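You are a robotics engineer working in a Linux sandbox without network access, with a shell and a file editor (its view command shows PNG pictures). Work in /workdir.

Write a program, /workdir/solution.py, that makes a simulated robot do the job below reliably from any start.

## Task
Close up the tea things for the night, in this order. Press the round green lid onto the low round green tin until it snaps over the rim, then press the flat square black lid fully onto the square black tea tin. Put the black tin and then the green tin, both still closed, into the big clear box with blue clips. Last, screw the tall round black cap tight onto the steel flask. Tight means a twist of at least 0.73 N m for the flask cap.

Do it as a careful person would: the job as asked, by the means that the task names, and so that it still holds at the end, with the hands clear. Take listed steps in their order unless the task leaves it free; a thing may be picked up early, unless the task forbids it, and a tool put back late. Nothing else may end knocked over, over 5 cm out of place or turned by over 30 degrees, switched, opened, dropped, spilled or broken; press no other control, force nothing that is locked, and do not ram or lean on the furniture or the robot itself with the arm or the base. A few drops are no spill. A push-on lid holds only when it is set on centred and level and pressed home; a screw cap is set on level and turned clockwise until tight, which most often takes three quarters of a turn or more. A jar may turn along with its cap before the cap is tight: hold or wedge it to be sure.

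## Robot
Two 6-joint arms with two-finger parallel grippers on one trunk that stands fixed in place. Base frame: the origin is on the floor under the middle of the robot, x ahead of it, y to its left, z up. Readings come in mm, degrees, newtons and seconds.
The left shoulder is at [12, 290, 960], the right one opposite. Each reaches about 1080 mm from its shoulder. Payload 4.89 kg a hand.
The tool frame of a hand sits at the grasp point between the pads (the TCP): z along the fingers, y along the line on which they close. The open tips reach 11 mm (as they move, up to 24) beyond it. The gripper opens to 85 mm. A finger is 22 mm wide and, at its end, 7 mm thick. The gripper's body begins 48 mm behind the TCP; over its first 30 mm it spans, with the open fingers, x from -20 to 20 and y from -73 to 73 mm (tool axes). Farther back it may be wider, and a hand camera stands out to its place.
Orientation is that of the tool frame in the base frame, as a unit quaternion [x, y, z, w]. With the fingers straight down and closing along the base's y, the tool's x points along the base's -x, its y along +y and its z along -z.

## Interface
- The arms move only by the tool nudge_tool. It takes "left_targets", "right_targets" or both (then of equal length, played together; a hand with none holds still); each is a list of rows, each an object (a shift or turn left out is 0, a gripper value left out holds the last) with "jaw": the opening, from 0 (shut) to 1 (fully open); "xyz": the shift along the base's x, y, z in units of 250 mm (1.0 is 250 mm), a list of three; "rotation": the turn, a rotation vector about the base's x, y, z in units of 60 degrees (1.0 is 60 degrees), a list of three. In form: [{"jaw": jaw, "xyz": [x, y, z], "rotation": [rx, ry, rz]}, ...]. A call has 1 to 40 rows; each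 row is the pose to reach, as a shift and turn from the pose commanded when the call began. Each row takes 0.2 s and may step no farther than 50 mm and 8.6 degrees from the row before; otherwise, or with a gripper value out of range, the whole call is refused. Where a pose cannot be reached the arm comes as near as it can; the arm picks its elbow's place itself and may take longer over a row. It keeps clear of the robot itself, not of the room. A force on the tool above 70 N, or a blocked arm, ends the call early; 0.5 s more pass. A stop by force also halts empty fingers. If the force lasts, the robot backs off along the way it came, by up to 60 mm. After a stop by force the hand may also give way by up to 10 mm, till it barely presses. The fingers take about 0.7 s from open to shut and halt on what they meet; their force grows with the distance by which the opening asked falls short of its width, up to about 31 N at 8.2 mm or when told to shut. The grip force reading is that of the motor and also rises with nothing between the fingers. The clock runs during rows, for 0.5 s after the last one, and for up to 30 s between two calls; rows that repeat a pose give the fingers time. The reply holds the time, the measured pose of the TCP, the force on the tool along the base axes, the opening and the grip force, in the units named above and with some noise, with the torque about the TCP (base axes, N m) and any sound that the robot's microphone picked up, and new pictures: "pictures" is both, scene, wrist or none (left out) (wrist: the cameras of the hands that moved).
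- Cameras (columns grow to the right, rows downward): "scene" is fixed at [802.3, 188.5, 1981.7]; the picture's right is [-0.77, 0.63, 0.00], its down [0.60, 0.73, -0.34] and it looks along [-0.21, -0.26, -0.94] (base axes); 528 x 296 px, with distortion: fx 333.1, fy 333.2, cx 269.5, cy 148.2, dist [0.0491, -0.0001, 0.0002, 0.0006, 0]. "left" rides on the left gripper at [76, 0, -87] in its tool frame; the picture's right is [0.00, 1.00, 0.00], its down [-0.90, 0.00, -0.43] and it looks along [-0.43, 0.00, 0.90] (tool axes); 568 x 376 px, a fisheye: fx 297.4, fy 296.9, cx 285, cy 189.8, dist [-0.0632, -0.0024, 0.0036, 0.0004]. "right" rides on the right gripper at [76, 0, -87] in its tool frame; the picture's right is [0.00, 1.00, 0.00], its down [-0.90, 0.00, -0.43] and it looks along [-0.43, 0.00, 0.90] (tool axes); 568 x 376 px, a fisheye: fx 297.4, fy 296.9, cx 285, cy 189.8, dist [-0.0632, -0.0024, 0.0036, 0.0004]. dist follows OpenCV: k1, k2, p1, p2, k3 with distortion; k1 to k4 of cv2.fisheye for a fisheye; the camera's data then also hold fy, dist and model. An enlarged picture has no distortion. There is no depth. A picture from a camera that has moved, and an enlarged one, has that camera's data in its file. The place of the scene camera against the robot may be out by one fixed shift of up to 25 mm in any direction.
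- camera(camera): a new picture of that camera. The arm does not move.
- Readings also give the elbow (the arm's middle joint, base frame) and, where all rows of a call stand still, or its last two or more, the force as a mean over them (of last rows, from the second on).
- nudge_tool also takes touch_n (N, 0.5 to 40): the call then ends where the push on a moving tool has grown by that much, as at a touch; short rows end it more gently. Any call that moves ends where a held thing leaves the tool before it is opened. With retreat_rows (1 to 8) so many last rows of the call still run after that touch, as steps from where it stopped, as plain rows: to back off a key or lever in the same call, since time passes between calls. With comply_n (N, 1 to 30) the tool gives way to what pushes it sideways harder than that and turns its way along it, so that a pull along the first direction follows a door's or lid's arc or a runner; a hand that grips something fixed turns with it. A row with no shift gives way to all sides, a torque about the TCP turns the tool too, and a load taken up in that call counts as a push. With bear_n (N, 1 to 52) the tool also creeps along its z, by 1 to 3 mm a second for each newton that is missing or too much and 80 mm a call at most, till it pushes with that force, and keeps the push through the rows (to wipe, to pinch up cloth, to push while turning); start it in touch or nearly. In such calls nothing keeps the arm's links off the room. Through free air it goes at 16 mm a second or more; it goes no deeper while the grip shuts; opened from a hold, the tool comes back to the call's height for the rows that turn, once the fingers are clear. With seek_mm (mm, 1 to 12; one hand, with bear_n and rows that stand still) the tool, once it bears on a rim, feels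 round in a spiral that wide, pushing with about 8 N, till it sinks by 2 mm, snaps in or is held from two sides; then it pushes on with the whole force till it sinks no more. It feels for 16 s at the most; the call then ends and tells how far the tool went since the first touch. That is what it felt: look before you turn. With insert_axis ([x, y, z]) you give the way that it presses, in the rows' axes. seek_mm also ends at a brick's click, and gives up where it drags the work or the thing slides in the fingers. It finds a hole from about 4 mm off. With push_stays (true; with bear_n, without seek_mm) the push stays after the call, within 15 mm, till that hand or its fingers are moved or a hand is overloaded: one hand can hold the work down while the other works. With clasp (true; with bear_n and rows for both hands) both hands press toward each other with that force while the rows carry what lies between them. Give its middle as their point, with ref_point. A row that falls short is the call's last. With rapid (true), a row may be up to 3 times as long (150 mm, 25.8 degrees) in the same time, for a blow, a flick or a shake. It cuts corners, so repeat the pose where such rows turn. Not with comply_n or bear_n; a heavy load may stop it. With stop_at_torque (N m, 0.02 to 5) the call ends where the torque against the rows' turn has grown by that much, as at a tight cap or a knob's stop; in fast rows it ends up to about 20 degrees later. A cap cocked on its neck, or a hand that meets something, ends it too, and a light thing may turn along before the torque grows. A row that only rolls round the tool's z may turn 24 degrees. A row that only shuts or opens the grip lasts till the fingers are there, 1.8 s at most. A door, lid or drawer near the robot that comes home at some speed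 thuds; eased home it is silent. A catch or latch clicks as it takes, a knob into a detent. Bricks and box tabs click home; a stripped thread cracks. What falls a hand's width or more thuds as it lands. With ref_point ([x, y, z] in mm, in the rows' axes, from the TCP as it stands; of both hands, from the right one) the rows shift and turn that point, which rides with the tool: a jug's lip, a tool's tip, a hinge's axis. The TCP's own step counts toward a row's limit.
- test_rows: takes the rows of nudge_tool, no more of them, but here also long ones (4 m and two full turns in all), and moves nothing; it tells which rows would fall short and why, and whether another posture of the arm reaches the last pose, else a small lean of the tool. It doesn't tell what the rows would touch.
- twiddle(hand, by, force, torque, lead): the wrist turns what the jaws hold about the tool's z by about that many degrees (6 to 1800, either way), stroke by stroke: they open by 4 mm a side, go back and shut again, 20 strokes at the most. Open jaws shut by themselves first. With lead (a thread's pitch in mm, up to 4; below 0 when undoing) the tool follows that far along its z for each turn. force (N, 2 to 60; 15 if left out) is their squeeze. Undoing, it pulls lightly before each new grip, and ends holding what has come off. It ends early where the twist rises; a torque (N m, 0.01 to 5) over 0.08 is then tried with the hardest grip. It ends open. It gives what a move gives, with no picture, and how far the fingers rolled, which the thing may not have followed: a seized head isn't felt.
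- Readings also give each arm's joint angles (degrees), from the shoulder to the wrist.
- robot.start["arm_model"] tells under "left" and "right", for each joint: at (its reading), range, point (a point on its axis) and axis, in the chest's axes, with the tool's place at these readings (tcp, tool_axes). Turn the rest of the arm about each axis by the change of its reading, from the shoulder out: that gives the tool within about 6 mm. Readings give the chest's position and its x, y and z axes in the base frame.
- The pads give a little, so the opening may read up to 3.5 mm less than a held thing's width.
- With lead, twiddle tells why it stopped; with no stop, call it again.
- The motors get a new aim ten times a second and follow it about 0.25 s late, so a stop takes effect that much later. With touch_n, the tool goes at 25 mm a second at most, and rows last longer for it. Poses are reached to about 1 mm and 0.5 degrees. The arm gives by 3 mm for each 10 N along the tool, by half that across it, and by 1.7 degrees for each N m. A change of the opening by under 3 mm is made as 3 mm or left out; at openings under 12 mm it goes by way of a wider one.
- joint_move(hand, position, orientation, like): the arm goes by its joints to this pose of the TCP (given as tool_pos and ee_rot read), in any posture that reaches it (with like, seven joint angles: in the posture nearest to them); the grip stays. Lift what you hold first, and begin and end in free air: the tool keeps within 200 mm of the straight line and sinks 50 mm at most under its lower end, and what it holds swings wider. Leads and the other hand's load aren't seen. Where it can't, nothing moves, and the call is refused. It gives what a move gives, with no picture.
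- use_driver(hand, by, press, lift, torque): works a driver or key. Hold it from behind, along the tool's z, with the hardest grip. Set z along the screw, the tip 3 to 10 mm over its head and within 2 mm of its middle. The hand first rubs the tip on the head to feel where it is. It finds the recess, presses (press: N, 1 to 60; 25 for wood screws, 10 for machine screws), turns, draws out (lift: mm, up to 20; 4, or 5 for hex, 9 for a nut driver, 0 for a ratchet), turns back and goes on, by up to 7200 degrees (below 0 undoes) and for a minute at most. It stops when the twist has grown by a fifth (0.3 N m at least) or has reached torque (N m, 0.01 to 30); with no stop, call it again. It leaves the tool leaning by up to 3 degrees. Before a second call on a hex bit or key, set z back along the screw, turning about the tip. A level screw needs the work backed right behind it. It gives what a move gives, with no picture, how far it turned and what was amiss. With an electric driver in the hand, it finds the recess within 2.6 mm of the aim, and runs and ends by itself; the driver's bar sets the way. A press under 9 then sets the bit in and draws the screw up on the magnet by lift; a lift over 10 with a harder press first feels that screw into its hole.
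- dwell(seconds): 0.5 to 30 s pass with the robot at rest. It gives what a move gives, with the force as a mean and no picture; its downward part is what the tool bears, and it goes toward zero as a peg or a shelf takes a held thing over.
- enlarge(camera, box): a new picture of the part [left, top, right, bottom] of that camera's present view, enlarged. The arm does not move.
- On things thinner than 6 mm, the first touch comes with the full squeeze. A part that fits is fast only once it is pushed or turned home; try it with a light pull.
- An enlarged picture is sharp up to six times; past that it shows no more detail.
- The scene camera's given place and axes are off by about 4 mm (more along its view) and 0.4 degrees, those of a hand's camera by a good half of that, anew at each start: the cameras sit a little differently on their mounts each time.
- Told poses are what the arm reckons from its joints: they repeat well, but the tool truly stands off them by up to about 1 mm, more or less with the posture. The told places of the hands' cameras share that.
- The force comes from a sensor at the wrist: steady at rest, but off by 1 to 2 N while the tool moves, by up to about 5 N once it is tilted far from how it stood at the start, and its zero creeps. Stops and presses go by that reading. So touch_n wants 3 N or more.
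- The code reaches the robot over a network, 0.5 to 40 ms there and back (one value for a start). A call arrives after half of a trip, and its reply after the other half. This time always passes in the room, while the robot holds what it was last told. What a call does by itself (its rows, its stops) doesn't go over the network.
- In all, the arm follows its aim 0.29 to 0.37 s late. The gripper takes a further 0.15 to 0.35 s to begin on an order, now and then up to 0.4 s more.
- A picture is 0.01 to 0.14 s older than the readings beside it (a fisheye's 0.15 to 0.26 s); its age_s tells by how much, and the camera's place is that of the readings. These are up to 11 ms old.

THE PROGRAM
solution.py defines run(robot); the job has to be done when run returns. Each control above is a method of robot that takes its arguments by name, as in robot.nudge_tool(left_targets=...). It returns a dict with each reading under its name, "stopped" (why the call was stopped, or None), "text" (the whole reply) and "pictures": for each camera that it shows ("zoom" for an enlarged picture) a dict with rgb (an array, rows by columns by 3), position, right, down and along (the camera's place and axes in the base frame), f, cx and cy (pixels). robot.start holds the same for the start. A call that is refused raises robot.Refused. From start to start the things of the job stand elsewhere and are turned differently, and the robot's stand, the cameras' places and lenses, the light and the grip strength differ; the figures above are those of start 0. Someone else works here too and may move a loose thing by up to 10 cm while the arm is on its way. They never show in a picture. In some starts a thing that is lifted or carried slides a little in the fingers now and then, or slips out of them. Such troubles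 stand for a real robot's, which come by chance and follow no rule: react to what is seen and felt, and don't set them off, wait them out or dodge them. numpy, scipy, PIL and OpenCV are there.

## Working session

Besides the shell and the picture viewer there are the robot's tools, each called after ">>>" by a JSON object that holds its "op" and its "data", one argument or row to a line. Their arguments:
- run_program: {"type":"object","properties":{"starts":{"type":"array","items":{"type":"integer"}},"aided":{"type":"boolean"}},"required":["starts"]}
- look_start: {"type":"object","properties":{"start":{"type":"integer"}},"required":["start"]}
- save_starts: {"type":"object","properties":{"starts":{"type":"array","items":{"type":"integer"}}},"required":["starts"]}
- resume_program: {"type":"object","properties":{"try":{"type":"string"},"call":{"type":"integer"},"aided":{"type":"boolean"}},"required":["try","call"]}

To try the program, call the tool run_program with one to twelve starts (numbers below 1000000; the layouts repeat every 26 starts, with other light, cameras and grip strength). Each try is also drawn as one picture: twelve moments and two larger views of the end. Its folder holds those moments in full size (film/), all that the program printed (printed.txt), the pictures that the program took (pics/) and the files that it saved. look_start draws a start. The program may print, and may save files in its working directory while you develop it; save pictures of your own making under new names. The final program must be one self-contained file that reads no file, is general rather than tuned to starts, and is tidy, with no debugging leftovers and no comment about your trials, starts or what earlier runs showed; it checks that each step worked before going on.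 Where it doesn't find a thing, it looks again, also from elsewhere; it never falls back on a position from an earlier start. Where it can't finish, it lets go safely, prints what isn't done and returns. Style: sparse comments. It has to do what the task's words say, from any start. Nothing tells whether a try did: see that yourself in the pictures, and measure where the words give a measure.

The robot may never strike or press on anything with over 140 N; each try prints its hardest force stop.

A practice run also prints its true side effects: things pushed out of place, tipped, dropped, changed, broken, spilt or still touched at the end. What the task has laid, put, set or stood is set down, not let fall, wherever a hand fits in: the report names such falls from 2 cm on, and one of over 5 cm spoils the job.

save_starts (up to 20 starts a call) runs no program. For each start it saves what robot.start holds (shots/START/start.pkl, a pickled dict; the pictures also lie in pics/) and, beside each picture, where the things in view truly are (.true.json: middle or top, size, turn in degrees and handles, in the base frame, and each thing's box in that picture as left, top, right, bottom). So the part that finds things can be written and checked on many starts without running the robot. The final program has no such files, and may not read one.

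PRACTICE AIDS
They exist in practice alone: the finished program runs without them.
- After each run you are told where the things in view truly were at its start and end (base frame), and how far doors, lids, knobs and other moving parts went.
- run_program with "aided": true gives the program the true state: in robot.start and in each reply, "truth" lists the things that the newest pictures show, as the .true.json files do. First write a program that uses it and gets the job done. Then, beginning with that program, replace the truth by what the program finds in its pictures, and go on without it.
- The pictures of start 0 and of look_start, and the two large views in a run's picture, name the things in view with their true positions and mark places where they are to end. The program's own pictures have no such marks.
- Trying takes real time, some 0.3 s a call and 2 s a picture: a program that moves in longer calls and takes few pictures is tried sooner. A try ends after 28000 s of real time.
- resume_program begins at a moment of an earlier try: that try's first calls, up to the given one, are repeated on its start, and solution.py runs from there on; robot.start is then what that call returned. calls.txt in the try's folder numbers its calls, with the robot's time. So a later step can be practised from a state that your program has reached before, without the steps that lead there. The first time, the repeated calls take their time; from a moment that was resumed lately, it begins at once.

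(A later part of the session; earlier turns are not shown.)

```bash
cd /workdir && cat src/70_job.py
```

```text
# ---------------------------------------------------------------- the job

TIGHT, TIGHT_ENOUGH = 0.95, 0.83
FLASK_BORNE = 2.8
ATTEMPTS = 5
PROBES = 1.3 * np.array([(0, 0), (-1, 0), (1, 0), (0, 1), (0, -1), (-1, 1), (1, -1), (1, 1), (-1, -1)])


class Job(Rig):

    def __init__(self, robot):
        super().__init__(robot)
        self.loose = {*COVERS, *COVERS.values(), "box"}
        self.flask_home, self.flask_hand, self.unsure = None, None, True

    # -- gripping and letting go

    def back_off(self, hand, distance):
        self.body.follow(hand, [backed(self.body.aim[hand], distance)], 18)

    def let_go(self, hand):
        self.holds.pop(hand, None)
        self.body.jaws(hand, OPEN)
        self.body.aim[hand] = self.body.pose(hand)

    def grasp(self, hand, name, grip, run_up, force):
        """From `run_up` away, move in on a thing and grip it; tells whether it is between the pads."""
        body, thing, start = self.body, self.things[name], backed(grip, run_up)
        self.go(hand, start)
        body.settle(hand, start)
        body.feel(hand, (grip - start)[:3], force)
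        short = np.linalg.norm(body.pose(hand)[:3] - grip[:3])
        if short < 2.5 and abs(body.jaws(hand, 0) - 2 * thing.body.half_y) < 3:
            return True
        self.let_go(hand)
        self.back_off(hand, run_up - short)
        return False

    def lift(self, hand, name, height):
        """Raise a gripped thing; tells whether it came along."""
        thing = self.things[name]
        self.holds[hand] = Hold(name, thing, self.body.pose(hand))
        self.handled.add(name)
        try:
            self.body.follow(hand, [raised(self.body.aim[hand], height)], 10)
        except Trouble:
            self.let_go(hand)
            self.back_off(hand, SIDE_RUN_UP if name == "flask" else 25)
            return False
        del self.things[name]
        return True

    def grip_from_above(self, hand, name, pitch, near=None):
        under = [n for n, t in self.things.items() if n != "box" and t.beside(self.things[name].xy) < 0]
        for _ in range(3):
            grip = self.access(hand, grips(self.things[name], pitch), self.things[name], under, near)
            self.locate(hand, name, raised(grip, 70))
            thing = self.things[name]
            grip = self.access(hand, grips(thing, pitch), thing, under, self.body.aim[hand])
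            if self.grasp(hand, name, grip, KINDS[thing.kind].depth + 12, 4):
                return
        raise Trouble(f"the {name} can't be gripped")

    def take(self, hand, name, pitch, near=None):
        for _ in range(4):
            self.grip_from_above(hand, name, pitch, near)
            if self.lift(hand, name, self.world.run_up(self.things[name]) + 15):
                return
        raise Trouble(f"the {name} keeps slipping out of the fingers")

    def hover(self, hand, goal, onto=None, near=None):
        """Bring the held thing over its goal; gives the pose that stands it there."""
        hold, run_up = self.holds[hand], self.world.run_up(goal)
        pose = self.access(hand, hold.placings(goal), goal, [onto], self.body.aim[hand] if near is None else near)
        self.go(hand, raised(pose, run_up))
        self.look(hand)
        pose = self.access(hand, hold.placings(goal), goal, [onto], pose)
        self.go(hand, raised(pose, run_up))
        return pose

    def lower(self, hand, pose):
        """Come down on a pose from above it; gives how far above it the hand was stopped."""
        body = self.body
        body.settle(hand, np.r_[pose[:2], body.aim[hand][2], pose[3:]])
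        for height, step in ((20, 5.0), (-12, 1.1)):
            drop = body.aim[hand][2] - pose[2] - height
            if drop > 5 and body.feel(hand, -drop * UP, 4, step):
                return body.pose(hand)[2] - pose[2]
        return -np.inf

    def leave(self, hand, foot=None):
        """Let go of the held thing where it stands, and draw back clear of it."""
        hold = self.holds[hand]
        thing = hold.thing(self.body.pose(hand))
        self.things[hold.name] = thing = thing if foot is None else replace(thing, foot=foot)
        self.let_go(hand)
        rise = KINDS[thing.kind].depth + max(self.world.run_up(thing) - thing.body.height, 0) + 20
        self.back_off(hand, SIDE_RUN_UP if hold.name == "flask" else rise)

    def set_down(self, hand, spot):
        if not -8 < self.lower(hand, self.hover(hand, spot)) < 20:
            self.back_off(hand, 25)
            raise Trouble(f"the {spot.kind} does not come to stand on the bench")
        self.leave(hand, BENCH)

    def fetch(self, name, goal, onto=None):
        """Take a thing with the hand that can bring it to the goal. Where no grip serves both ends,
        set it down on the way first, or else stand the flask aside."""
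        for _ in range(4):
            _, hand, pitch = self.world.carry(name, goal, onto)
            if hand is not None:
                self.park(other(hand))
                self.take(hand, name, pitch)
                return hand
            spot = self.world.relay(name, goal, onto)
            if spot is not None:
                self.move(name, spot)
            else:
                self.stand_flask_aside(name, goal, onto)
        raise Trouble(f"the {name} can't be brought to its place")

    def move(self, name, spot):
        if spot is None:
            raise Trouble(f"there is no better place for the {name}")
        self.set_down(self.fetch(name, spot), spot)

    def set_on(self, hand, vessel, above, near=None):
        """Bring the held cover down onto its vessel until it snaps or is at most `above` its seat.
        Where it catches on the rim, try a little to each side."""
        body, hold, snaps = self.body, self.holds[hand], self.body.snaps
        goal = seat(self.things[vessel], COVERS[vessel])
        self.locate(hand, vessel, raised(self.access(hand, hold.placings(goal), goal, [vessel], near), 90))
        goal = seat(self.things[vessel], COVERS[vessel])
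        pose = self.hover(hand, goal, vessel, near)
        for aside in PROBES:
            if any(aside):
                pose = min((unwound(hand, p) for p in hold.placings(goal)), key=lambda p: leg_length(p, pose))
                body.follow(hand, [raised(body.aim[hand], 4), np.r_[pose[:2], body.aim[hand][2] + 4, pose[3:]]], 10)
            proud = self.lower(hand, pose + np.r_[turn2(pose[3]) @ aside, 0, 0, 0, 0])
            if proud > above:
                self.look(hand)
                proud = hold.thing(body.pose(hand)).foot - goal.foot
            if body.snaps > snaps or -6 < proud <= above:
                return
            if proud < 0:
                break
        self.back_off(hand, 35)
        raise Trouble(f"the {COVERS[vessel]} does not go onto the {vessel}")

    def press(self, hand, name):
        """Press the middle of a thing's top with the shut fingers; gives how much higher it is than expected."""
        body, thing = self.body, self.things[name]
        options = [self.world.access(hand, presses(thing, pitch), thing, [name], near=body.aim[hand])
                   for pitch in PITCHES]
        room, pose = max(options, key=lambda option: option[0] - abs(option[1][4]))
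        if room < LEAST_ROOM:
            raise Trouble(f"the {hand} hand has no room to press on the {name}")
        self.go(hand, raised(pose, 20))
        body.jaws(hand, 0)
        if body.feel(hand, -28 * UP, 4, 2.5) and body.pose(hand)[2] - pose[2] < 6:
            body.feel(hand, -24 * UP, 24, 1.5)
        proud = body.pose(hand)[2] - pose[2]
        self.back_off(hand, 20)
        body.jaws(hand, OPEN)
        return proud

    def approach(self, name):
        """Find a thing's exact place with a hand that gets at it; gives that hand."""
        hand = self.world.carry(name, self.things[name])[1] or "left"
        self.park(other(hand))
        self.locate(hand, name)
        return hand

    # -- covers that have fallen

    def right_way_up(self, cover):
        """A cover that has been handled may lie on its side, or upside down; then the fingertips sink into it."""
        for _ in range(4):
            if cover not in self.handled or cover not in self.things:
                return
            hand = self.approach(cover)
            if self.things[cover].kind == cover and self.press(hand, cover) > -6:
                return
            self.turn_over(cover)
        raise Trouble(f"the {cover} does not come to lie the right way up")

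    def turn_over(self, cover):
        if self.world.turnover(cover)[0] < LEAST_ROOM:
            self.move(cover, self.world.elsewhere(cover, lambda world: world.turnover(cover)[0] > LEAST_ROOM + 1))
        body, hand = self.body, self.world.turnover(cover)[1]
        self.park(other(hand))
        self.locate(hand, cover)
        room, _, poses = self.world.turnover(cover, [hand])
        if room < LEAST_ROOM - 2 or not self.grasp(hand, cover, poses[0], TURN_RISE, 4):
            raise Trouble(f"the {cover} can't be turned over")
        for grip, rest in zip(poses[::2], poses[1::2]):
            if body.width(hand) > OPEN - 2:
                body.follow(hand, [grip], 24)
                body.jaws(hand, 0)
            body.follow(hand, [raised(grip, 55), raised(rest, 25)], 14)
            body.feel(hand, -25 * UP, 3, 2.0)
            self.let_go(hand)
        self.things[cover] = replace(self.things[cover], kind=cover)
        self.back_off(hand, TURN_RISE)

    # -- the tins

    def close_tin(self, tin):
        lid, snaps = COVERS[tin], self.body.snaps
        for _ in range(3):
            self.right_way_up(lid)
            if lid in self.things:
                hand = self.lay_lid(tin)
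                self.locate(hand, tin, raised(self.body.aim[hand], 40))
            else:
                hand = self.approach(tin)
            proud = self.press(hand, tin)
            if abs(proud) <= (6 if self.body.snaps > snaps else 3):
                self.loose.discard(lid)
                return
            self.take_lid_off(tin, max(proud, 0))
        raise Trouble(f"the {lid} does not go home")

    def take_lid_off(self, tin, proud):
        """Lay a lid that sits crooked back on the bench, where it comes to lie level."""
        lid, self.things[tin] = COVERS[tin], replace(self.things[tin], kind=tin)
        home = seat(self.things[tin], lid)
        self.things[lid] = replace(home, foot=home.foot + proud)
        self.move(lid, self.world.elsewhere(lid, lambda world: world.carry(lid, home, tin)[0] >= 2 * FAIR_ROOM))

    def lay_lid(self, tin):
        """Set a tin's lid on it and push it down; gives the hand that did."""
        lid, snaps = COVERS[tin], self.body.snaps
        hand = self.fetch(lid, seat(self.things[tin], lid), tin)
        self.set_on(hand, tin, 5, self.body.aim[hand])
        if self.body.snaps == snaps:
            self.body.feel(hand, -10 * UP, 10, 1.2)
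        self.leave(hand)
        self.things[tin] = closed(self.things[tin])
        del self.things[lid]
        return hand

    def stow_tin(self, tin):
        if self.floor is None:
            hand = min(HANDS, key=lambda h: np.linalg.norm(self.things["box"].xy - shoulder(h)))
            self.park(other(hand))
            self.study_box(hand)
        place = self.world.box_spot(tin, self.floor)
        hand = self.fetch(tin, self.world.in_box(tin, place))
        goal = self.world.in_box(tin, place)
        pose = self.access(hand, self.holds[hand].placings(goal), goal, [], self.body.aim[hand])
        self.go(hand, raised(pose, self.world.run_up(goal) + 30))
        self.follow_box(self.look(hand, "box"))
        goal = self.world.in_box(tin, place)
        above = self.lower(hand, self.hover(hand, goal))
        if not -8 < above < 20:
            self.back_off(hand, self.world.run_up(goal) - max(above, -10))
            self.floor = None
            raise Trouble(f"the {tin} does not come to stand in the box")
        self.leave(hand)
        self.locate(hand, "box", self.body.aim[hand])
        self.locate(hand, tin, self.body.aim[hand])
        if not self.world.boxed(self.things[tin]):
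            raise Trouble(f"the {tin} is not in the box")
        self.loose.discard(tin)

    # -- the flask

    def hold_flask(self, hand):
        self.park(other(hand))
        for _ in range(3):
            flask = self.things["flask"]
            grip = self.access(hand, side_grips(flask), flask, ["flask"])
            self.locate(hand, "flask", raised(grip, 150))
            flask = self.things["flask"]
            grip = self.access(hand, side_grips(flask), flask, ["flask"])
            self.go(hand, backed(grip, SIDE_RUN_UP))
            seen, quality = refine([self.look(hand)], flask, (4, 2, 1.2))
            across = turn2(grip[3])[:, 1] @ (seen.xy - flask.xy)
            if quality > 0.4 and abs(across) < 3 and self.grasp(hand, "flask", grip, SIDE_RUN_UP, 3):
                self.flask_hand, self.flask_home = self.flask_hand or hand, self.flask_home or flask
                return
        raise Trouble("the flask can't be gripped")

    def carry_flask(self, hand, grip):
        """Carry the gripped flask just above the bench, in short legs, until the hand is over this grip
        or no longer bears its weight, and stand it. Tells whether it hung free all the way."""
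        body = self.body
        empty = body.weight(hand)
        if not self.lift(hand, "flask", 18):
            return False
        legs = list(sampled(self.way(hand, np.r_[grip[:2], body.aim[hand][2], grip[3:]], 40), 22)[1:])
        while (hanging := body.weight(hand) - empty > FLASK_BORNE) and legs:
            body.follow(hand, [legs.pop(0)], 14)
        if hanging and not body.feel(hand, -30 * UP, 4, 2.0):
            raise Trouble("the flask does not come to stand on the bench")
        if hanging:
            self.things["flask"] = replace(self.holds[hand].thing(body.pose(hand)), foot=BENCH)
            self.renew_grip(hand)
        else:
            self.leave(hand, BENCH)
        return hanging

    def renew_grip(self, hand):
        """Let the flask settle, and grip it again at the usual height."""
        self.let_go(hand)
        aim = self.body.aim[hand]
        self.body.follow(hand, [np.r_[aim[:2], BENCH + FLASK_GRIP, aim[3:]]], 10)
        if abs(self.body.jaws(hand, 0) - 2 * self.things["flask"].body.half_y) > 3:
            raise Trouble("the flask is not between the pads")

    def move_flask(self, hand, spot, choose_grip=None):
        """Bring the flask to a spot, and end up holding it there."""
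        for _ in range(10):
            if self.body.width(hand) > OPEN - 2:
                self.hold_flask(hand)
            if np.linalg.norm(spot.xy - self.things["flask"].xy) < 10:
                return
            grip = choose_grip() if choose_grip else self.world.changed("flask", spot).flask_access(hand)[1]
            if self.carry_flask(hand, grip):
                return
        raise Trouble("the flask keeps slipping in the fingers")

    def release_flask(self, hand):
        if self.body.width(hand) < OPEN - 2:
            self.let_go(hand)
            self.back_off(hand, SIDE_RUN_UP)

    def stand_flask_aside(self, name, goal, onto):
        """Move the flask to where it lets a hand get at a thing and at its goal."""
        hand = self.flask_hand or max(HANDS, key=lambda h: self.world.flask_access(h)[0])

        def serves(world):
            return (world.flask_access(hand)[0] >= FAIR_ROOM and world.in_reach(self.things[name], [name])
                    and world.in_reach(goal, [name, onto]))

        spot = None if serves(self.world) else self.world.elsewhere("flask", serves)
        if spot is None:
            raise Trouble(f"the {name} can't be brought to its place")
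        self.move_flask(hand, spot)
        self.release_flask(hand)

    def cap_flask(self):
        self.right_way_up("cap")
        plan = self.world.capping([self.flask_hand] if self.flask_hand else HANDS)
        carrier, holder, turner = plan.carrier, plan.holder, other(plan.holder)
        if plan.cap_spot:
            self.move("cap", plan.cap_spot)
        self.hold_flask(carrier)
        spot = self.world.capping([carrier], [holder]).flask_spot
        self.move_flask(carrier, spot)
        if carrier != holder:
            self.release_flask(carrier)
            self.hold_flask(holder)
        wound = make_pose(spot.xy, 0, stroke_limits(turner, spot.xy)[0])
        if "cap" in self.things:
            self.take(turner, "cap", 0, wound)
            self.set_on(turner, "flask", 8, wound)
        else:
            self.grip_from_above(turner, "flask", 0, wound)
        self.tighten(turner)
        self.back_off(turner, 45)
        self.park(turner)
        if carrier != holder:
            self.release_flask(holder)

    def tighten(self, hand):
        """Turn the gripped cap clockwise, stroke by stroke, until it is tight."""
        body = self.body
        axis = self.holds[hand].thing(body.pose(hand)).xy if hand in self.holds else body.pose(hand)[:2]
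        high, low = stroke_limits(hand, axis)
        idle = body.readings[f"{hand}_moment"][2]

        def turn(angles, **options):
            at = body.aim[hand]
            poses = [np.r_[axis + turn2(-a) @ (at[:2] - axis), at[2], at[3] - a, at[4:]] for a in angles]
            return body.play(hand, poses, **options)

        def make_room(angle):
            if body.aim[hand][3] - low < angle:
                self.let_go(hand)
                pose = make_pose(axis, grips(self.things["flask"], 0)[0, 2], high)
                body.follow(hand, [pose])
                body.settle(hand, pose)
                if abs(body.jaws(hand, 0) - 2 * KINDS["cap"].body.half_y) > 3:
                    raise Trouble("the cap is not between the pads")

        def binds():
            angles = np.arange(4, min(body.aim[hand][3] - low, 100), 4)
            return turn(angles, bear_n=5, stop_at_torque=0.25)["stopped"]

        if hand in self.holds:
            start = body.aim[hand][3]
            if binds():
                turn(np.arange(-4, body.aim[hand][3] - start - 12, -4))
                self.back_off(hand, 35)
                raise Trouble("the cap binds before it is down")
            del self.holds[hand]
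            self.things["flask"] = closed(self.things["flask"])
            self.loose.discard("cap")
        for _ in range(10):
            make_room(25)
            if binds():
                break
        most, twists = 0.0, 0
        while most < TIGHT and twists < 26:
            make_room(3)
            most, twists = max(most, turn([1.5, 3, 3])[f"{hand}_moment"][2] - idle), twists + 1
        self.let_go(hand)
        flask = self.things["flask"]  # once the cap has taken up its twist, the flask turns along
        self.things["flask"] = replace(flask, yaw=flask.yaw - 3 * max(twists - 4, 0))
        if most < TIGHT_ENOUGH:
            self.back_off(hand, 45)
            raise Trouble(f"the cap is only as tight as {most:.2f} N m")

    def put_flask_back(self):
        hand, home = self.flask_hand, replace(self.flask_home, kind=self.things["flask"].kind)

        def unturning_grip():
            spin = wrap(self.body.aim[hand][3] + home.yaw - self.things["flask"].yaw)
            return self.access(hand, self.world.grip_near(hand, home, spin)[None], home, ["flask"])

        if np.linalg.norm(home.xy - self.things["flask"].xy) > 15:
            if self.body.width(hand) < OPEN - 2:
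                self.renew_grip(hand)
            self.move_flask(hand, home, unturning_grip)
        self.release_flask(hand)

    # -- the whole

    def make_safe(self):
        """Set down what is held, open the hands and bring them clear."""
        for hand in HANDS:
            hold = self.holds.get(hand)
            if hold is not None and self.body.width(hand) > 60:
                if hold.name == "flask":
                    self.body.feel(hand, -100 * UP, 4, 2.5)
                    self.leave(hand, BENCH)
                else:
                    origin = replace(hold.origin, foot=BENCH)
                    spots = [origin] + self.world.changed(hold.name, origin).free_spots(hold.name, 45)[:40]
                    roomy = [self.world.access(hand, hold.placings(s), s, [])[0] >= LEAST_ROOM for s in spots]
                    self.set_down(hand, spots[np.argmax(roomy)])
            elif self.body.width(hand) < OPEN - 2:
                self.let_go(hand)
                self.back_off(hand, SIDE_RUN_UP if self.body.aim[hand][4] > 60 else 50)
        for hand in sorted(HANDS, key=lambda h: -self.body.aim[h][2]):
            self.park(hand)

    def perform(self, step, needed=None):
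        """Do a step. After trouble, take stock and try again once the needed things are found."""
        for _ in range(ATTEMPTS):
            try:
                if self.unsure:
                    self.make_safe()
                    self.survey(sorted(self.loose), sorted(needed or self.loose))
                    if self.world.fence is None:
                        self.world.mark_out()
                step()
                self.unsure = False
                return True
            except Trouble as trouble:
                print(f"Trouble: {trouble}.")
                self.unsure = True
        return False


def run(robot):
    job = Job(robot)
    steps = [("closing the green tin", lambda: job.close_tin("green tin")),
             ("closing the black tin", lambda: job.close_tin("black tin")),
             ("putting the black tin into the box", lambda: job.stow_tin("black tin")),
             ("putting the green tin into the box", lambda: job.stow_tin("green tin")),
             ("screwing the cap onto the flask", job.cap_flask)]
    while steps and job.perform(steps[0][1]):
        del steps[0]
    undone = [text for text, _ in steps]
    if job.flask_home and not job.perform(job.put_flask_back, ["flask"]):
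        undone.append("putting the flask back")
    try:
        job.make_safe()
    except Trouble as trouble:
        print(f"The hands may not be clear: {trouble}.")
    print("Not done: " + ", ".join(undone) + "." if undone else "Done.")
```

```bash
cd /workdir && cat src/30_robot.py src/20_arm.py
```

```text
# ---------------------------------------------------------------- the robot's calls

class Body:
    """Sends motions and keeps the newest readings."""

    def __init__(self, robot):
        self.robot = robot
        self.readings = dict(robot.start)
        self.snaps = 0
        self.aim = {hand: self.pose(hand) for hand in HANDS}

    def call(self, name, **args):
        try:
            reply = getattr(self.robot, name)(**args)
        except self.robot.Refused as refusal:
            raise Trouble(f"{name} was refused: {refusal}") from refusal
        self.readings.update(reply)
        self.snaps += "heard: snap" in reply["text"]
        return reply

    def pose(self, hand):
        rot = Rotation.from_quat(self.readings[f"{hand}_ee_rot"])
        return unwound(hand, pose_of(self.readings[f"{hand}_tool_pos"], rot))

    def width(self, hand):
        return self.readings[f"{hand}_grip_width"]

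    def play(self, hand, poses, jaw=None, **options):
        """One call through the poses."""
        origin, back = self.aim[hand][:3], rotation(self.aim[hand]).inv()
        rows = [{"xyz": ((pose[:3] - origin) / 250).tolist(),
                 "rotation": ((rotation(pose) * back).as_rotvec(degrees=True) / 60).tolist(),
                 **({} if jaw is None else {"jaw": jaw})} for pose in poses]
        reply = self.call("nudge_tool", **{f"{hand}_targets": rows}, **options)
        self.aim[hand] = self.pose(hand) if reply["stopped"] or "bear_n" in options else unwound(hand, poses[-1])
        return reply

    def follow(self, hand, corners, step=36.0, **options):
        """Go along straight legs, easing into and out of each."""
        poses, at = [], self.aim[hand]
        for corner in corners:
            corner = unwound(hand, corner)
            d = corner - at
            steps = max(np.linalg.norm(d[:3]) / step, np.abs(d[3:]).sum() / min(8.0, step / 4))
            speeds = np.r_[0.4, np.ones(max(0, math.ceil(steps - 0.8))), 0.4]
            poses += [at + d * t for t in np.cumsum(speeds) / speeds.sum()]
            at = corner
        poses += [at, at]
        while poses:
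            count = min(len(poses), 40)
            swing = np.abs(np.array(poses[:count])[:, 3:] - self.aim[hand][3:]).sum(1)
            count = max(1, int((np.maximum.accumulate(swing) < 170).sum()))
            reply = self.play(hand, poses[:count], **options)
            if reply["stopped"]:
                raise Trouble(f"the {hand} arm was {reply['stopped']}")
            poses = poses[count:]
        if np.linalg.norm(self.pose(hand)[:3] - at[:3]) > 8:
            self.aim[hand] = self.pose(hand)
            raise Trouble(f"the {hand} arm fell short")

    def settle(self, hand, pose, within=0.35):
        """Trim the aim until the measured pose is the wanted one."""
        for _ in range(4):
            now = self.pose(hand)
            shift, turn = pose[:3] - now[:3], rotation(pose) * rotation(now).inv()
            if np.linalg.norm(shift[:2]) < within and math.degrees(turn.magnitude()) < 1.5 * within:
                break
            aim = self.aim[hand]
            self.play(hand, [pose_of(aim[:3] + 0.8 * shift, turn ** 0.8 * rotation(aim))] * 2)

    def feel(self, hand, shift, force, step=4.0):
        """Move straight until the push has grown by `force`; tells whether it did."""
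        count = min(40, max(1, math.ceil(np.linalg.norm(shift) / step)))
        poses = [self.aim[hand] + np.r_[shift, 0, 0, 0] * (i + 1) / count for i in range(count)]
        stopped = self.play(hand, poses, touch_n=force)["stopped"]
        if stopped and "left the tool" in stopped:
            raise Trouble(f"the {hand} arm was {stopped}")
        return bool(stopped)

    def jaws(self, hand, opening):
        self.play(hand, [self.aim[hand]] * 3, jaw=opening / OPEN)
        return self.width(hand)

    def weight(self, hand):
        return -self.call("dwell", seconds=0.5)[f"{hand}_mean force"][2]


# ---------------------------------------------------------------- arm geometry
# A pose is (x, y, z, spin, pitch, lean): fingers down, leant about x, pitched about y, spun about z.

FINGERS_DOWN = Rotation.from_quat([0, 1, 0, 0])
SHOULDER = np.array([60.0, 420.0, 960.0])
UPPER_ARM, FOREARM, WRIST_SIDE, WRIST, TOOL = 425.0, 392.0, 134.0, 100.0, 242.0
JOINT_LOW = np.array([-100, -60, 14, -55, 25, -168])
JOINT_HIGH = np.array([100, 105, 150, 262, 144, 168])
LEAST_ROOM, FAIR_ROOM, AMPLE_ROOM = 4.0, 9.0, 25.0


def mirror(hand):
    return np.array([1.0, 1.0 if hand == "left" else -1.0, 1.0])


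def make_pose(xy, z, spin=0.0, pitch=0.0, lean=0.0):
    return np.array([xy[0], xy[1], z, spin, pitch, lean], float)


def raised(pose, dz):
    return pose + [0, 0, dz, 0, 0, 0]


def backed(poses, distance):
    """Drawn back from a grip: upward, or level where the hand grips from the side."""
    spin, level = np.radians(poses[..., 3]), poses[..., 4] > 60
    shift = np.stack([-np.cos(spin) * level, -np.sin(spin) * level, ~level], -1)
    return poses + np.concatenate([distance * shift, 0 * shift], -1)


def rotation(pose):
    return Rotation.from_euler("ZYX", pose[..., 3:] * [1, -1, 1], degrees=True) * FINGERS_DOWN


def pose_of(position, rot):
    return np.r_[position, (rot * FINGERS_DOWN.inv()).as_euler("ZYX", degrees=True) * [1, -1, 1]]


def shoulder(hand):
    return (SHOULDER * mirror(hand))[:2]


def middle_spin(hand, xy):
    """The spin at which the last joint is in the middle of its range."""
    dx, dy = xy - shoulder(hand)
    sideways = math.asin(WRIST_SIDE / max(math.hypot(dx, dy), 2 * WRIST_SIDE))
    return math.degrees(math.atan2(dy, dx) + mirror(hand)[1] * sideways)


def unwound(hand, pose):
    """The same pose, its spin counted the way that the last joint has to turn to it."""
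    middle = middle_spin(hand, pose[:2])
    return np.r_[pose[:3], middle + wrap(pose[3] - middle), pose[4:]]


def tip_reach(opening):
    return 11 + 13 * math.sqrt(max(0.0, 1 - (opening / OPEN) ** 2))


def hand_balls(opening):
    """Balls (x, y, z, radius) that cover the hand, in tool axes: those of the fingers, and the rest."""
    h, tip = opening / 2, tip_reach(opening)
    fingers = [(x, s * (h + out), tip - back, r) for s in (-1, 1) for x in (-7, 7)
               for out, back, r in ((4, 4, 4.5), (4, 13, 5), (7, 24, 7), (9, 35, 9))]
    rest = [(x, s * y, z, 16) for s in (-1, 1) for x in (-7, 7)
            for y, z in ((h + 20, tip - 50), (h / 2 + 41, tip - 70), (58, -82))]
    rest += [(0, y, -68, 21) for y in (-22, 0, 22)]
    rest += [(0, 0, -125, 46), (0, 0, -160, 46), (-42, 0, -101, 30), (82, 0, -98, 27), (55, 0, -112, 20)]
    return np.array(fingers, float), np.array(rest, float)


def arm_links(hand, poses):
    """For each pose: whether the arm reaches it, the tool's axes, and balls that cover the arm."""
    m = mirror(hand)
    axes = rotation(poses).as_matrix()
    along, across = axes[:, :, 2] * m, axes[:, :, 0] * m
    wrist3 = poses[:, :3] * m - TOOL * along - SHOULDER
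    span = np.hypot(wrist3[:, 0], wrist3[:, 1])
    azimuth = np.arctan2(wrist3[:, 1], wrist3[:, 0]) + np.arcsin(np.minimum(WRIST_SIDE / span, 1))
    out = np.c_[np.cos(azimuth), np.sin(azimuth), 0 * azimuth]
    side = np.c_[-out[:, 1], out[:, 0], out[:, 2]]
    link = np.cross(along, side)
    sine = np.linalg.norm(link, axis=1) + 1e-9
    link /= sine[:, None]
    wrist2 = wrist3 - WRIST * link
    a, b = (wrist2 * out).sum(1), wrist2[:, 2]
    bend = np.arccos(np.clip((a * a + b * b - UPPER_ARM ** 2 - FOREARM ** 2) / (2 * UPPER_ARM * FOREARM), -1, 1))
    lift = np.arctan2(a, b) - np.arctan2(FOREARM * np.sin(bend), UPPER_ARM + FOREARM * np.cos(bend))
    nod = np.arctan2(link[:, 2], (link * out).sum(1)) + lift + bend
    roll = np.arctan2((np.cross(link, across) * along).sum(1), -(link * across).sum(1))
    joints = np.degrees(np.c_[-azimuth, lift, bend, nod, np.arctan2(sine, -(side * along).sum(1)), roll])
    reached = ((joints > JOINT_LOW) & (joints < JOINT_HIGH)).all(1) & (span > 260)
    elbow = UPPER_ARM * (np.sin(lift)[:, None] * out + np.cos(lift)[:, None] * UP)
    wrist1 = wrist2 + WRIST_SIDE * side
    limbs = [(-138 * side, elbow - 138 * side, 6, 70), (elbow - 150 * side, elbow + 10 * side, 3, 72),
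             (elbow - 7 * side, wrist1 - 7 * side, 10, 54), (wrist1 + 22 * side, wrist2, 5, 54),
             (wrist2 - 25 * link, wrist3, 4, 54), (wrist3 - 35 * along, wrist3 + 50 * along, 3, 52)]
    centres = np.stack([p + (q - p) * t for p, q, count, _ in limbs for t in np.linspace(0, 1, count)], 1)
    radii = np.concatenate([np.full(count, float(r)) for _, _, count, r in limbs])
    return reached, axes, (centres + SHOULDER) * m, radii


def robot_balls(hand, poses, balls):
    reached, axes, centres, radii = arm_links(hand, poses)
    tool = poses[:, None, :3] + balls[:, :3] @ axes.transpose(0, 2, 1)
    return reached, np.concatenate([tool, centres], 1), np.r_[balls[:, 3], radii]


def sampled(corners, step=20.0):
    """Poses along straight legs, about a step apart; a degree counts as 3 mm."""
    poses = [corners[0][None]]
    for a, b in zip(corners, corners[1:]):
        count = max(1, math.ceil(leg_length(a, b) / step))
        poses.append(a + (b - a) * np.arange(1, count + 1)[:, None] / count)
    return np.concatenate(poses)


def leg_length(a, b):
    return np.linalg.norm((b - a) * [1, 1, 1, 3, 3, 3], axis=-1)


class Space:
    """The room as one arm meets it. Well beyond the `fence` the bench counts as full of tall things."""

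    def __init__(self, hand, things, fence, other_pose, load=None, target=None):
        self.hand, self.things, self.fence, self.target = hand, list(things), fence, target
        fingers, rest = hand_balls(OPEN)
        carried = np.zeros((0, 4)) if load is None else np.c_[load, np.zeros(len(load))]
        self.balls = np.concatenate([fingers, carried, rest])
        self.touching, self.in_hand = len(fingers) + len(carried), len(self.balls)
        _, centres, radii = robot_balls(other(hand), other_pose[None], rest)
        self.other = centres[0], radii

    def gaps(self, poses, bench=False):
        """The least gap at each pose (-inf out of reach). The fingers and their load may touch the
        target, and the bench too unless `bench` is set."""
        poses = np.atleast_2d(poses)
        reached, centres, radii = robot_balls(self.hand, poses, self.balls)
        gap = centres[..., 2] - BENCH
        if not bench:
            gap[:, :self.touching] = np.inf
        if self.fence is not None:
            beyond = (centres[..., :2] @ self.fence[:, :2].T + self.fence[:, 2]).max(2)
            gap = np.minimum(gap, np.maximum(200 - beyond, centres[..., 2] - BENCH - 320))
        for thing in self.things:
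            gap = np.minimum(gap, thing.distance(centres))
        if self.target is not None:
            gap[:, self.in_hand - 5:] = np.minimum(gap, self.target.distance(centres))[:, self.in_hand - 5:]
        gap = (gap - radii).min(1)
        theirs, their_radii = self.other
        ours, our_radii = centres[:, radii > 8], radii[radii > 8]
        apart = (ours ** 2).sum(2)[..., None] - 2 * ours @ theirs.T + (theirs ** 2).sum(1)
        gap = np.minimum(gap, (np.sqrt(np.abs(apart)) - their_radii - our_radii[:, None]).min((1, 2)) - 10)
        return np.where(reached, gap, -np.inf)

    def easiest(self, poses, run_up, near=None):
        """Of these poses, each entered straight from `run_up` away, the one with most room: (room, pose)."""
        poses = np.array([unwound(self.hand, pose) for pose in poses])
        way = [poses, raised(poses, 22), backed(poses, run_up / 2), backed(poses, run_up)]
        room = np.minimum(np.min([self.gaps(stage) for stage in way], 0), AMPLE_ROOM)
        spin = middle_spin(self.hand, poses[0, :2]) if near is None else near[3]
        best = np.argmax(room - 0.03 * np.abs(poses[:, 3] - spin) - 20 * (room < LEAST_ROOM))
        return room[best], poses[best]


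Way = namedtuple("Way", "cost corners")


class Router:
    """Finds a short, clear way between two poses. Legs grow from both ends, at first upward and toward
    the shoulder and then at random, until two of them can be joined."""

    def __init__(self, space, start, goal, climb_cost):
        self.space, self.climb_cost = space, climb_cost
        self.ends = np.array([unwound(space.hand, start), unwound(space.hand, goal)])
        self.end_gaps = space.gaps(self.ends, bench=True)
        self.low, self.high = sorted(self.ends[:, 2])

    def length(self, a, b):
        climb = np.abs(np.maximum(a[..., 2], self.high) - np.maximum(b[..., 2], self.high))
        return leg_length(a, b) + 15 + self.climb_cost * climb / 2

    def cost(self, a, b):
        """A leg's length, and more where it passes close to something. Near the ends it may be as close as they are."""
        poses = sampled([a, b])[1:]
        gaps = self.space.gaps(poses, bench=True)
        need = (self.end_gaps - 1 + 0.06 * leg_length(poses[:, None], self.ends)).min(1)
        if (gaps < np.clip(need, -40, 12)).any():
            return np.inf
        return self.length(a, b) + 0.08 * (np.clip(28 - gaps, 0, 40) ** 2).sum()

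    def plain_steps(self, tree):
        pose = tree[0].corners[0]
        inward = shoulder(self.space.hand) - pose[:2]
        for z in self.low + np.array([25, 50, 90, 140, 200, 270, 340]):
            for pull in (0, 120) if z > pose[2] else ():
                yield tree[0], np.r_[pose[:2] + pull * inward / np.linalg.norm(inward), z, pose[3:]]

    def random_steps(self, tree):
        lures = [*self.ends, PARKED[self.space.hand]]
        for _ in range(60):
            way, span = tree[RNG.integers(len(tree))], RNG.choice([15, 40, 100])
            share = np.repeat(RNG.choice([0, 0, 0.3, 0.6, 1], 4), [2, 1, 1, 2])
            step = way.corners[-1] + share * (RNG.choice(lures) - way.corners[-1])
            step += span * RNG.normal([0, 0, 0.5, 0, 0, 0], [1, 1, 1, 0.2, 0, 0])
            yield way, raised(step, max(self.low - step[2], 0))

    def find(self):
        """The corners of the way, or None."""
        outward, inward = trees = [[Way(0.0, [end])] for end in self.ends]
        best, tried = Way(np.inf, None), set()
        for growth in range(12 if self.end_gaps[1] > -np.inf else 0):
            for tree in trees:
                for way, step in self.random_steps(tree) if growth else self.plain_steps(tree):
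                    longer = Way(way.cost + self.cost(way.corners[-1], step), way.corners + [step])
                    if longer.cost < best.cost:
                        tree.append(longer)
            tips = [np.array([way.corners[-1] for way in tree]) for tree in trees]
            so_far = np.add.outer(*([way.cost for way in tree] for tree in trees))
            bounds = so_far + self.length(tips[0][:, None], tips[1])
            pairs = zip(*np.unravel_index(bounds.argsort(None), bounds.shape))
            for i, j in [pair for pair in pairs if pair not in tried][:250]:
                tried.add((i, j))
                if bounds[i, j] < best.cost and (cost := so_far[i, j] + self.cost(tips[0][i], tips[1][j])) < best.cost:
                    best = Way(cost, outward[i].corners + inward[j].corners[::-1])
            if best.cost < self.length(*self.ends) + 250 or best.corners and growth >= 2:
                break
        return best.corners
```

```bash
cd /workdir && sed -n 205,250p runs/043_start162/calls.txt | cut -c1-220; ls runs/043_start162/pics | tr '\n' ' '; ls runs/043_start162/film
```

```text
205 409.9 s dwell
206 411.6 s nudge_tool
207 412.6 s dwell
208 414.3 s nudge_tool
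209 415.3 s dwell
210 417.0 s nudge_tool
211 418.0 s dwell
212 419.6 s nudge_tool
213 420.6 s dwell
214 422.3 s nudge_tool
215 423.3 s dwell
216 426.1 s nudge_tool
217 427.8 s nudge_tool
218 429.3 s nudge_tool
219 431.6 s nudge_tool
220 436.9 s nudge_tool
221 438.7 s nudge_tool
222 438.7 s camera
223 440.5 s nudge_tool
224 441.6 s nudge_tool
225 442.6 s nudge_tool
226 443.7 s nudge_tool
227 444.8 s nudge_tool
228 447.4 s nudge_tool
229 449.3 s nudge_tool
230 451.4 s nudge_tool
231 454.5 s nudge_tool
232 456.1 s nudge_tool
233 458.6 s nudge_tool
234 460.9 s nudge_tool
235 462.4 s nudge_tool
236 467.4 s nudge_tool
237 468.9 s nudge_tool
238 474.7 s nudge_tool
239 477.8 s nudge_tool
240 477.8 s camera
241 480.5 s nudge_tool
242 480.5 s camera
243 485.8 s nudge_tool
244 489.6 s nudge_tool
245 489.6 s camera
246 494.7 s nudge_tool
247 496.8 s nudge_tool
248 499.9 s nudge_tool
249 499.9 s camera
250 502.6 s nudge_tool
000_left.json 000_left.png 000_right.json 000_right.png 000_scene.json 000_scene.png 005_right.json 005_right.png 008_right.json 008_right.png 012_right.json 012_right.png 018_left.json 018_left.png 020_left.json 020_left.png 024_left.json 024_left.png 028_left.json 028_left.png 031_left.json 031_left.png 033_left.json 033_left.png 036_left.json 036_left.png 038_left.json 038_left.png 048_left.json 048_left.png 051_left.json 051_left.png 059_left.json 059_left.png 066_left.json 066_left.png 071_left.json 071_left.png 079_left.json 079_left.png 093_left.json 093_left.png 102_left.json 102_left.png 111_left.json 111_left.png 113_left.json 113_left.png 122_left.json 122_left.png 133_right.json 133_right.png 135_right.json 135_right.png 138_right.json 138_right.png 140_right.json 140_right.png 142_right.json 142_right.png 145_right.json 145_right.png 148_left.json 148_left.png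 155_left.json 155_left.png 158_left.json 158_left.png 168_left.json 168_left.png 170_left.json 170_left.png 175_right.json 175_right.png 186_right.json 186_right.png 188_right.json 188_right.png 200_right.json 200_right.png 203_right.json 203_right.png 206_left.json 206_left.png 210_left.json 210_left.png 260_right.json 260_right.png 280_right.json 280_right.png 282_right.json 282_right.png 285_right.json 285_right.png 290_left.json 290_left.png 292_left.json 292_left.png 295_left.json 295_left.png 300_right.json 300_right.png 302_right.json 302_right.png 305_right.json 305_right.png 309_left.json 309_left.png 311_left.json 311_left.png 315_left.json 315_left.png 319_right.json 319_right.png 321_right.json 321_right.png 325_right.json 325_right.png 329_left.json 329_left.png 331_left.json 331_left.png 334_left.json 334_left.png 339_right.json 339_right.png 341_right.json 341_right.png 344_right.json 344_right.png 348_left.json 348_left.png 350_left.json 350_left.png 354_left.json 354_left.png 358_right.json 358_right.png 360_right.json 360_right.png 363_right.json 363_right.png 368_left.json 368_left.png 370_left.json 370_left.png 373_left.json 373_left.png 377_right.json 377_right.png 379_right.json 379_right.png 383_right.json 383_right.png 387_left.json 387_left.png 389_left.json 389_left.png 392_left.json 392_left.png 397_right.json 397_right.png 399_right.json 399_right.png 402_right.json 402_right.png 406_left.json 406_left.png 408_left.json 408_left.png 411_left.json 411_left.png 415_left.json 415_left.png 417_left.json 417_left.png 00_0s.png
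01_43s.png
02_77s.png
03_115s.png
04_146s.png
05_216s.png
06_272s.png
07_383s.png
08_475s.png
09_658s.png
10_777s.png
11_900s.png
```

```bash
cd /workdir && cat devbuild.sh build.sh && cat src/60_sight.py
```

```text
#!/bin/bash
cd /workdir; cat src/[0-9]*.py dev/trace.py > solution.py; python -m py_compile solution.py
#!/bin/bash
cd /workdir; cat src/[0-9]*.py > solution.py


# ---------------------------------------------------------------- looking

SEARCH_LOW, SEARCH_HIGH = (250, -480), (1120, 650)
OVERVIEWS = [[(430, 230, 1300, 0, 0), (680, 210, 1300, 0, 15), (790, 120, 1340, -165, -35)],
             [(560, 400, 1330, -40, 10), (560, 20, 1330, 0, 20), (720, 300, 1350, -150, -30)]]


class Rig:
    """The two arms and their cameras among the things."""

    def __init__(self, robot):
        self.body, self.world = Body(robot), World()
        self.things = self.world.things
        self.holds, self.mounts, self.floor, self.handled = {}, {}, None, set()

    def space(self, hand, **options):
        load = self.holds[hand].hull() if hand in self.holds else None
        return self.world.space(hand, self.body.pose(other(hand)), load, **options)

    def access(self, hand, poses, thing, without, near=None):
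        room, pose = self.world.access(hand, poses, thing, without, self.body.pose(other(hand)), near)
        if room < LEAST_ROOM - 2:
            raise Trouble(f"the {hand} hand has no room at the {thing.kind}")
        return pose

    def way(self, hand, pose, climb_cost):
        way = Router(self.space(hand), self.body.aim[hand], pose, climb_cost).find()
        if way is None:
            raise Trouble(f"the {hand} arm has no clear way")
        return way

    def go(self, hand, pose):
        climb_cost, step = (4, 26) if hand in self.holds else (0, 42)
        self.body.follow(hand, self.way(hand, pose, climb_cost)[1:], step)

    def park(self, hand):
        if leg_length(self.body.aim[hand], PARKED[hand]) > 20:
            self.go(hand, PARKED[hand])

    def look(self, hand, name=None):
        """A picture, with what is held and what may stand in front of the named thing masked out."""
        picture = self.body.call("camera", camera=hand)["pictures"][hand]
        view = View(picture, self.mounts.get(hand, np.zeros(6)), self.body.width(hand))
        if hand in self.holds:
            pose = self.body.pose(hand)
            self.check_hold(self.holds[hand], pose, view)
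            view.hide(pose[:3] + rotation(pose).apply(self.holds[hand].hull()))
        if name is not None:
            level = self.things[name].rim_middle[2]
            for neighbour in self.things.keys() - {name, "box"}:
                if self.things[neighbour].top > level + 10:
                    view.hide(self.things[neighbour].hull(above=level))
        return view

    @staticmethod
    def check_hold(hold, pose, view):
        """Measure how far a held thing has slid down, or else how it has tipped, between the pads."""
        axes, (turn, middle) = rotation(pose).as_matrix(), hold.as_gripped

        def in_tool(p):
            return turn3(0, 0, p[2]) @ turn, middle - p[0] * turn[:, 2] + [p[1], 0, 0]

        def place(p):
            turn, middle = in_tool(p)
            return axes @ turn, pose[:3] + axes @ (middle + [0, p[3], 0])

        for spread, least in (([6, 0.01, 0.01, 0.5], 0.55), ([6, 4, 6, 0.5], 0.8)):
            fits = [fit_outline([view], hold.origin.kind, place, [slid, 0, 0, 0], spread, (5, 2.5, 1.0))
                    for slid in (0, 7, 14)]
            params, quality = max(fits, key=lambda fit: fit[1] - 0.01 * np.abs(fit[0]).sum())
            if quality > least:
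                hold.turn, hold.middle = in_tool(params * (np.abs(params) > 1.5))
                return

    def possible(self, name, kind):
        """The kinds that a thing may show as: one that has been handled may have fallen."""
        return POSTURES[kind] if kind in POSTURES and name in self.handled else [kind]

    def survey(self, names, needed):
        """Look over the bench with both hands for the named things, until the needed ones are found."""
        views = []
        for overview, least_closed in zip(OVERVIEWS, (0.4, 0.25)):
            for hand in reversed(HANDS):
                self.park(other(hand))
                side = mirror(hand)[1]
                for x, y, z, spin, pitch in overview:
                    self.go(hand, make_pose((x, side * y), z, side * spin, pitch))
                    views.append(self.look(hand))
            found = self.identify(views, names, least_closed)
            missing = [name for name in needed if name not in found]
            if not missing:
                break
        for name in names:
            old, new = self.things.pop(name, None), found.get(name)
            if new:
                self.things[name] = replace(new, foot=BENCH, yaw=old.yaw if old and new.body.round else new.yaw)
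        if missing:
            raise Trouble(f"the {missing[0]} is nowhere to be seen")

    def identify(self, views, names, least_closed):
        """The things by name. A cover that sits on its vessel is None."""
        def candidates(kind):
            return search(views, kind, np.maximum(SEARCH_LOW, [self.world.front - 110, -np.inf]), SEARCH_HIGH, 3.0)

        def apart(thing, others):
            return all(t.beside(thing.xy) > 20 for t in others if t and "box" not in (t.kind, thing.kind))

        known = [thing for name, thing in self.things.items() if name not in names]
        kinds = {name: "closed " + name if name in COVERS and COVERS[name] not in names else name for name in names}
        found = {}
        scored = [(score, name, thing) for name in names for kind in self.possible(name, kinds[name])
                  for score, thing in candidates(kind)]
        for score, name, thing in sorted(scored, key=lambda entry: -entry[0]):
            least = 0.2 if thing.kind in COVERS else 0.3
            if score > least and name not in found and apart(thing, [*known, *found.values()]):
                found[name] = thing
        for vessel, cover in COVERS.items():
            if cover in names and not (vessel in found and cover in found):
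                others = known + [thing for name, thing in found.items() if name not in (vessel, cover)]
                for score, thing in candidates("closed " + vessel):
                    if score > least_closed and apart(thing, others):
                        found[vessel], found[cover] = thing, None
                        break
        return found

    def recognise(self, view, name, just_seen=False):
        """The thing as one picture shows it near its old place, or None. If it was `just_seen` there
        from elsewhere, a poorer fit will do."""
        thing, best, best_merit = self.things[name], None, 0.0
        neighbours = [t for n, t in self.things.items() if "box" not in (n, name) and t.beside(thing.xy) > 10]
        level_known = view.mount.any() and (name == "box" or thing.foot == BENCH and not self.world.boxed(thing))
        for kind in self.possible(name, thing.kind):
            for score, guess in search([view], kind, thing.xy - 140, thing.xy + 140, 2.0, thing.foot, 3):
                if score > max(0.25, best_merit) and all(t.beside(guess.xy) > 10 for t in neighbours):
                    guess, quality = refine([view], guess, depth_error=0.3 if level_known else 4.0)
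                    expected = just_seen and np.linalg.norm(guess.xy - thing.xy) < 12
                    if quality > (0.5 if expected else 0.6 if name == "box" else 0.7) and score * quality > best_merit:
                        best, best_merit = replace(guess, yaw=thing.yaw) if guess.body.round else guess, score * quality
            if best:
                return replace(best, foot=thing.foot) if level_known or not view.mount.any() else best
        return None

    def locate(self, hand, name, near=None):
        """Find a thing's exact place from close by; if it is gone, look from farther off and another side."""
        if hand not in self.mounts:
            self.calibrate(hand)
        thing, wide, just_seen = self.things[name], False, False
        if near is None:
            near = make_pose(thing.xy, thing.top + 80, middle_spin(hand, thing.xy))
        for _ in range(5):
            aside = near + [*(self.things[name].xy - thing.xy), 0, 0, 0, 0]
            self.go(hand, self.world.viewpoint(self.space(hand), name, aside, 1 + wide, hold=self.holds.get(hand)))
            view = self.look(hand, name)
            seen = self.recognise(view, name, just_seen)
            if seen is None and wide:
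                break
            if seen is None:
                near = make_pose(near, near[2], near[3] + 70)
            else:
                shift, self.things[name] = np.linalg.norm(seen.xy - self.things[name].xy), seen
                if shift < 25 and not wide:
                    return view
            wide, just_seen = seen is None, seen is not None
        raise Trouble(f"the {name} is not where it was seen")

    def calibrate(self, hand):
        """Find how the camera sits on its mount, from views of one low thing from several sides."""
        low = [name for name in self.things if self.things[name].top < BENCH + 60 and self.things[name].foot == BENCH]
        name = min(low or ["flask"], key=lambda n: abs(np.linalg.norm(self.things[n].xy - shoulder(hand)) - 550))
        self.mounts[hand] = np.zeros(6)
        try:
            views = [self.locate(hand, name)]
            thing, first = self.things[name], self.body.aim[hand]
            for spin, scale, high in ((95, 1.0, True), (0, 1.6, False), (-95, 1.0, False)):
                self.go(hand, self.world.viewpoint(self.space(hand), name, first + [0, 0, 0, spin, 0, 0], scale, high))
                views.append(self.look(hand, name))
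            start, height = [thing.x, thing.y, thing.yaw, *np.zeros(6)], thing.rim_middle[2]
            spread = [20, 20, 0.01 if thing.rim.round else 20, *[0.3] * 3, *[2.5] * 3]
            params, quality = fit_outline(views, thing.kind, lambda p: (turn3(p[2]), np.r_[p[:2], height]),
                                          start, spread, (8, 5, 2.5, 1.2, 0.8), own_mounts=True)
            if quality < 0.75:
                raise Trouble(f"the views of the {name} do not agree")
        except Trouble:
            del self.mounts[hand]
            raise
        self.mounts[hand], self.things[name] = params[3:], thing.at(params, yaw=params[2])

    def follow_box(self, view):
        """Take the box's new place from a partial view of it, if it has clearly been moved."""
        box, seen = self.things["box"], self.recognise(view, "box")
        if seen and np.linalg.norm(seen.xy - box.xy) > 12 and refine([view], box)[1] < 0.55:
            self.things["box"] = seen

    def study_box(self, hand):
        """Measure the box and see what lies in it."""
        box = self.things["box"]
        spin = box.yaw + (90 if hand == "right" else -90)
        views = [self.locate(hand, "box", make_pose(box.xy, box.top + 120, spin - turn)) for turn in (0, spin)]
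        self.things["box"] = replace(refine(views, self.things["box"])[0], foot=BENCH)
        self.floor = Floor(views, self.things["box"])
```

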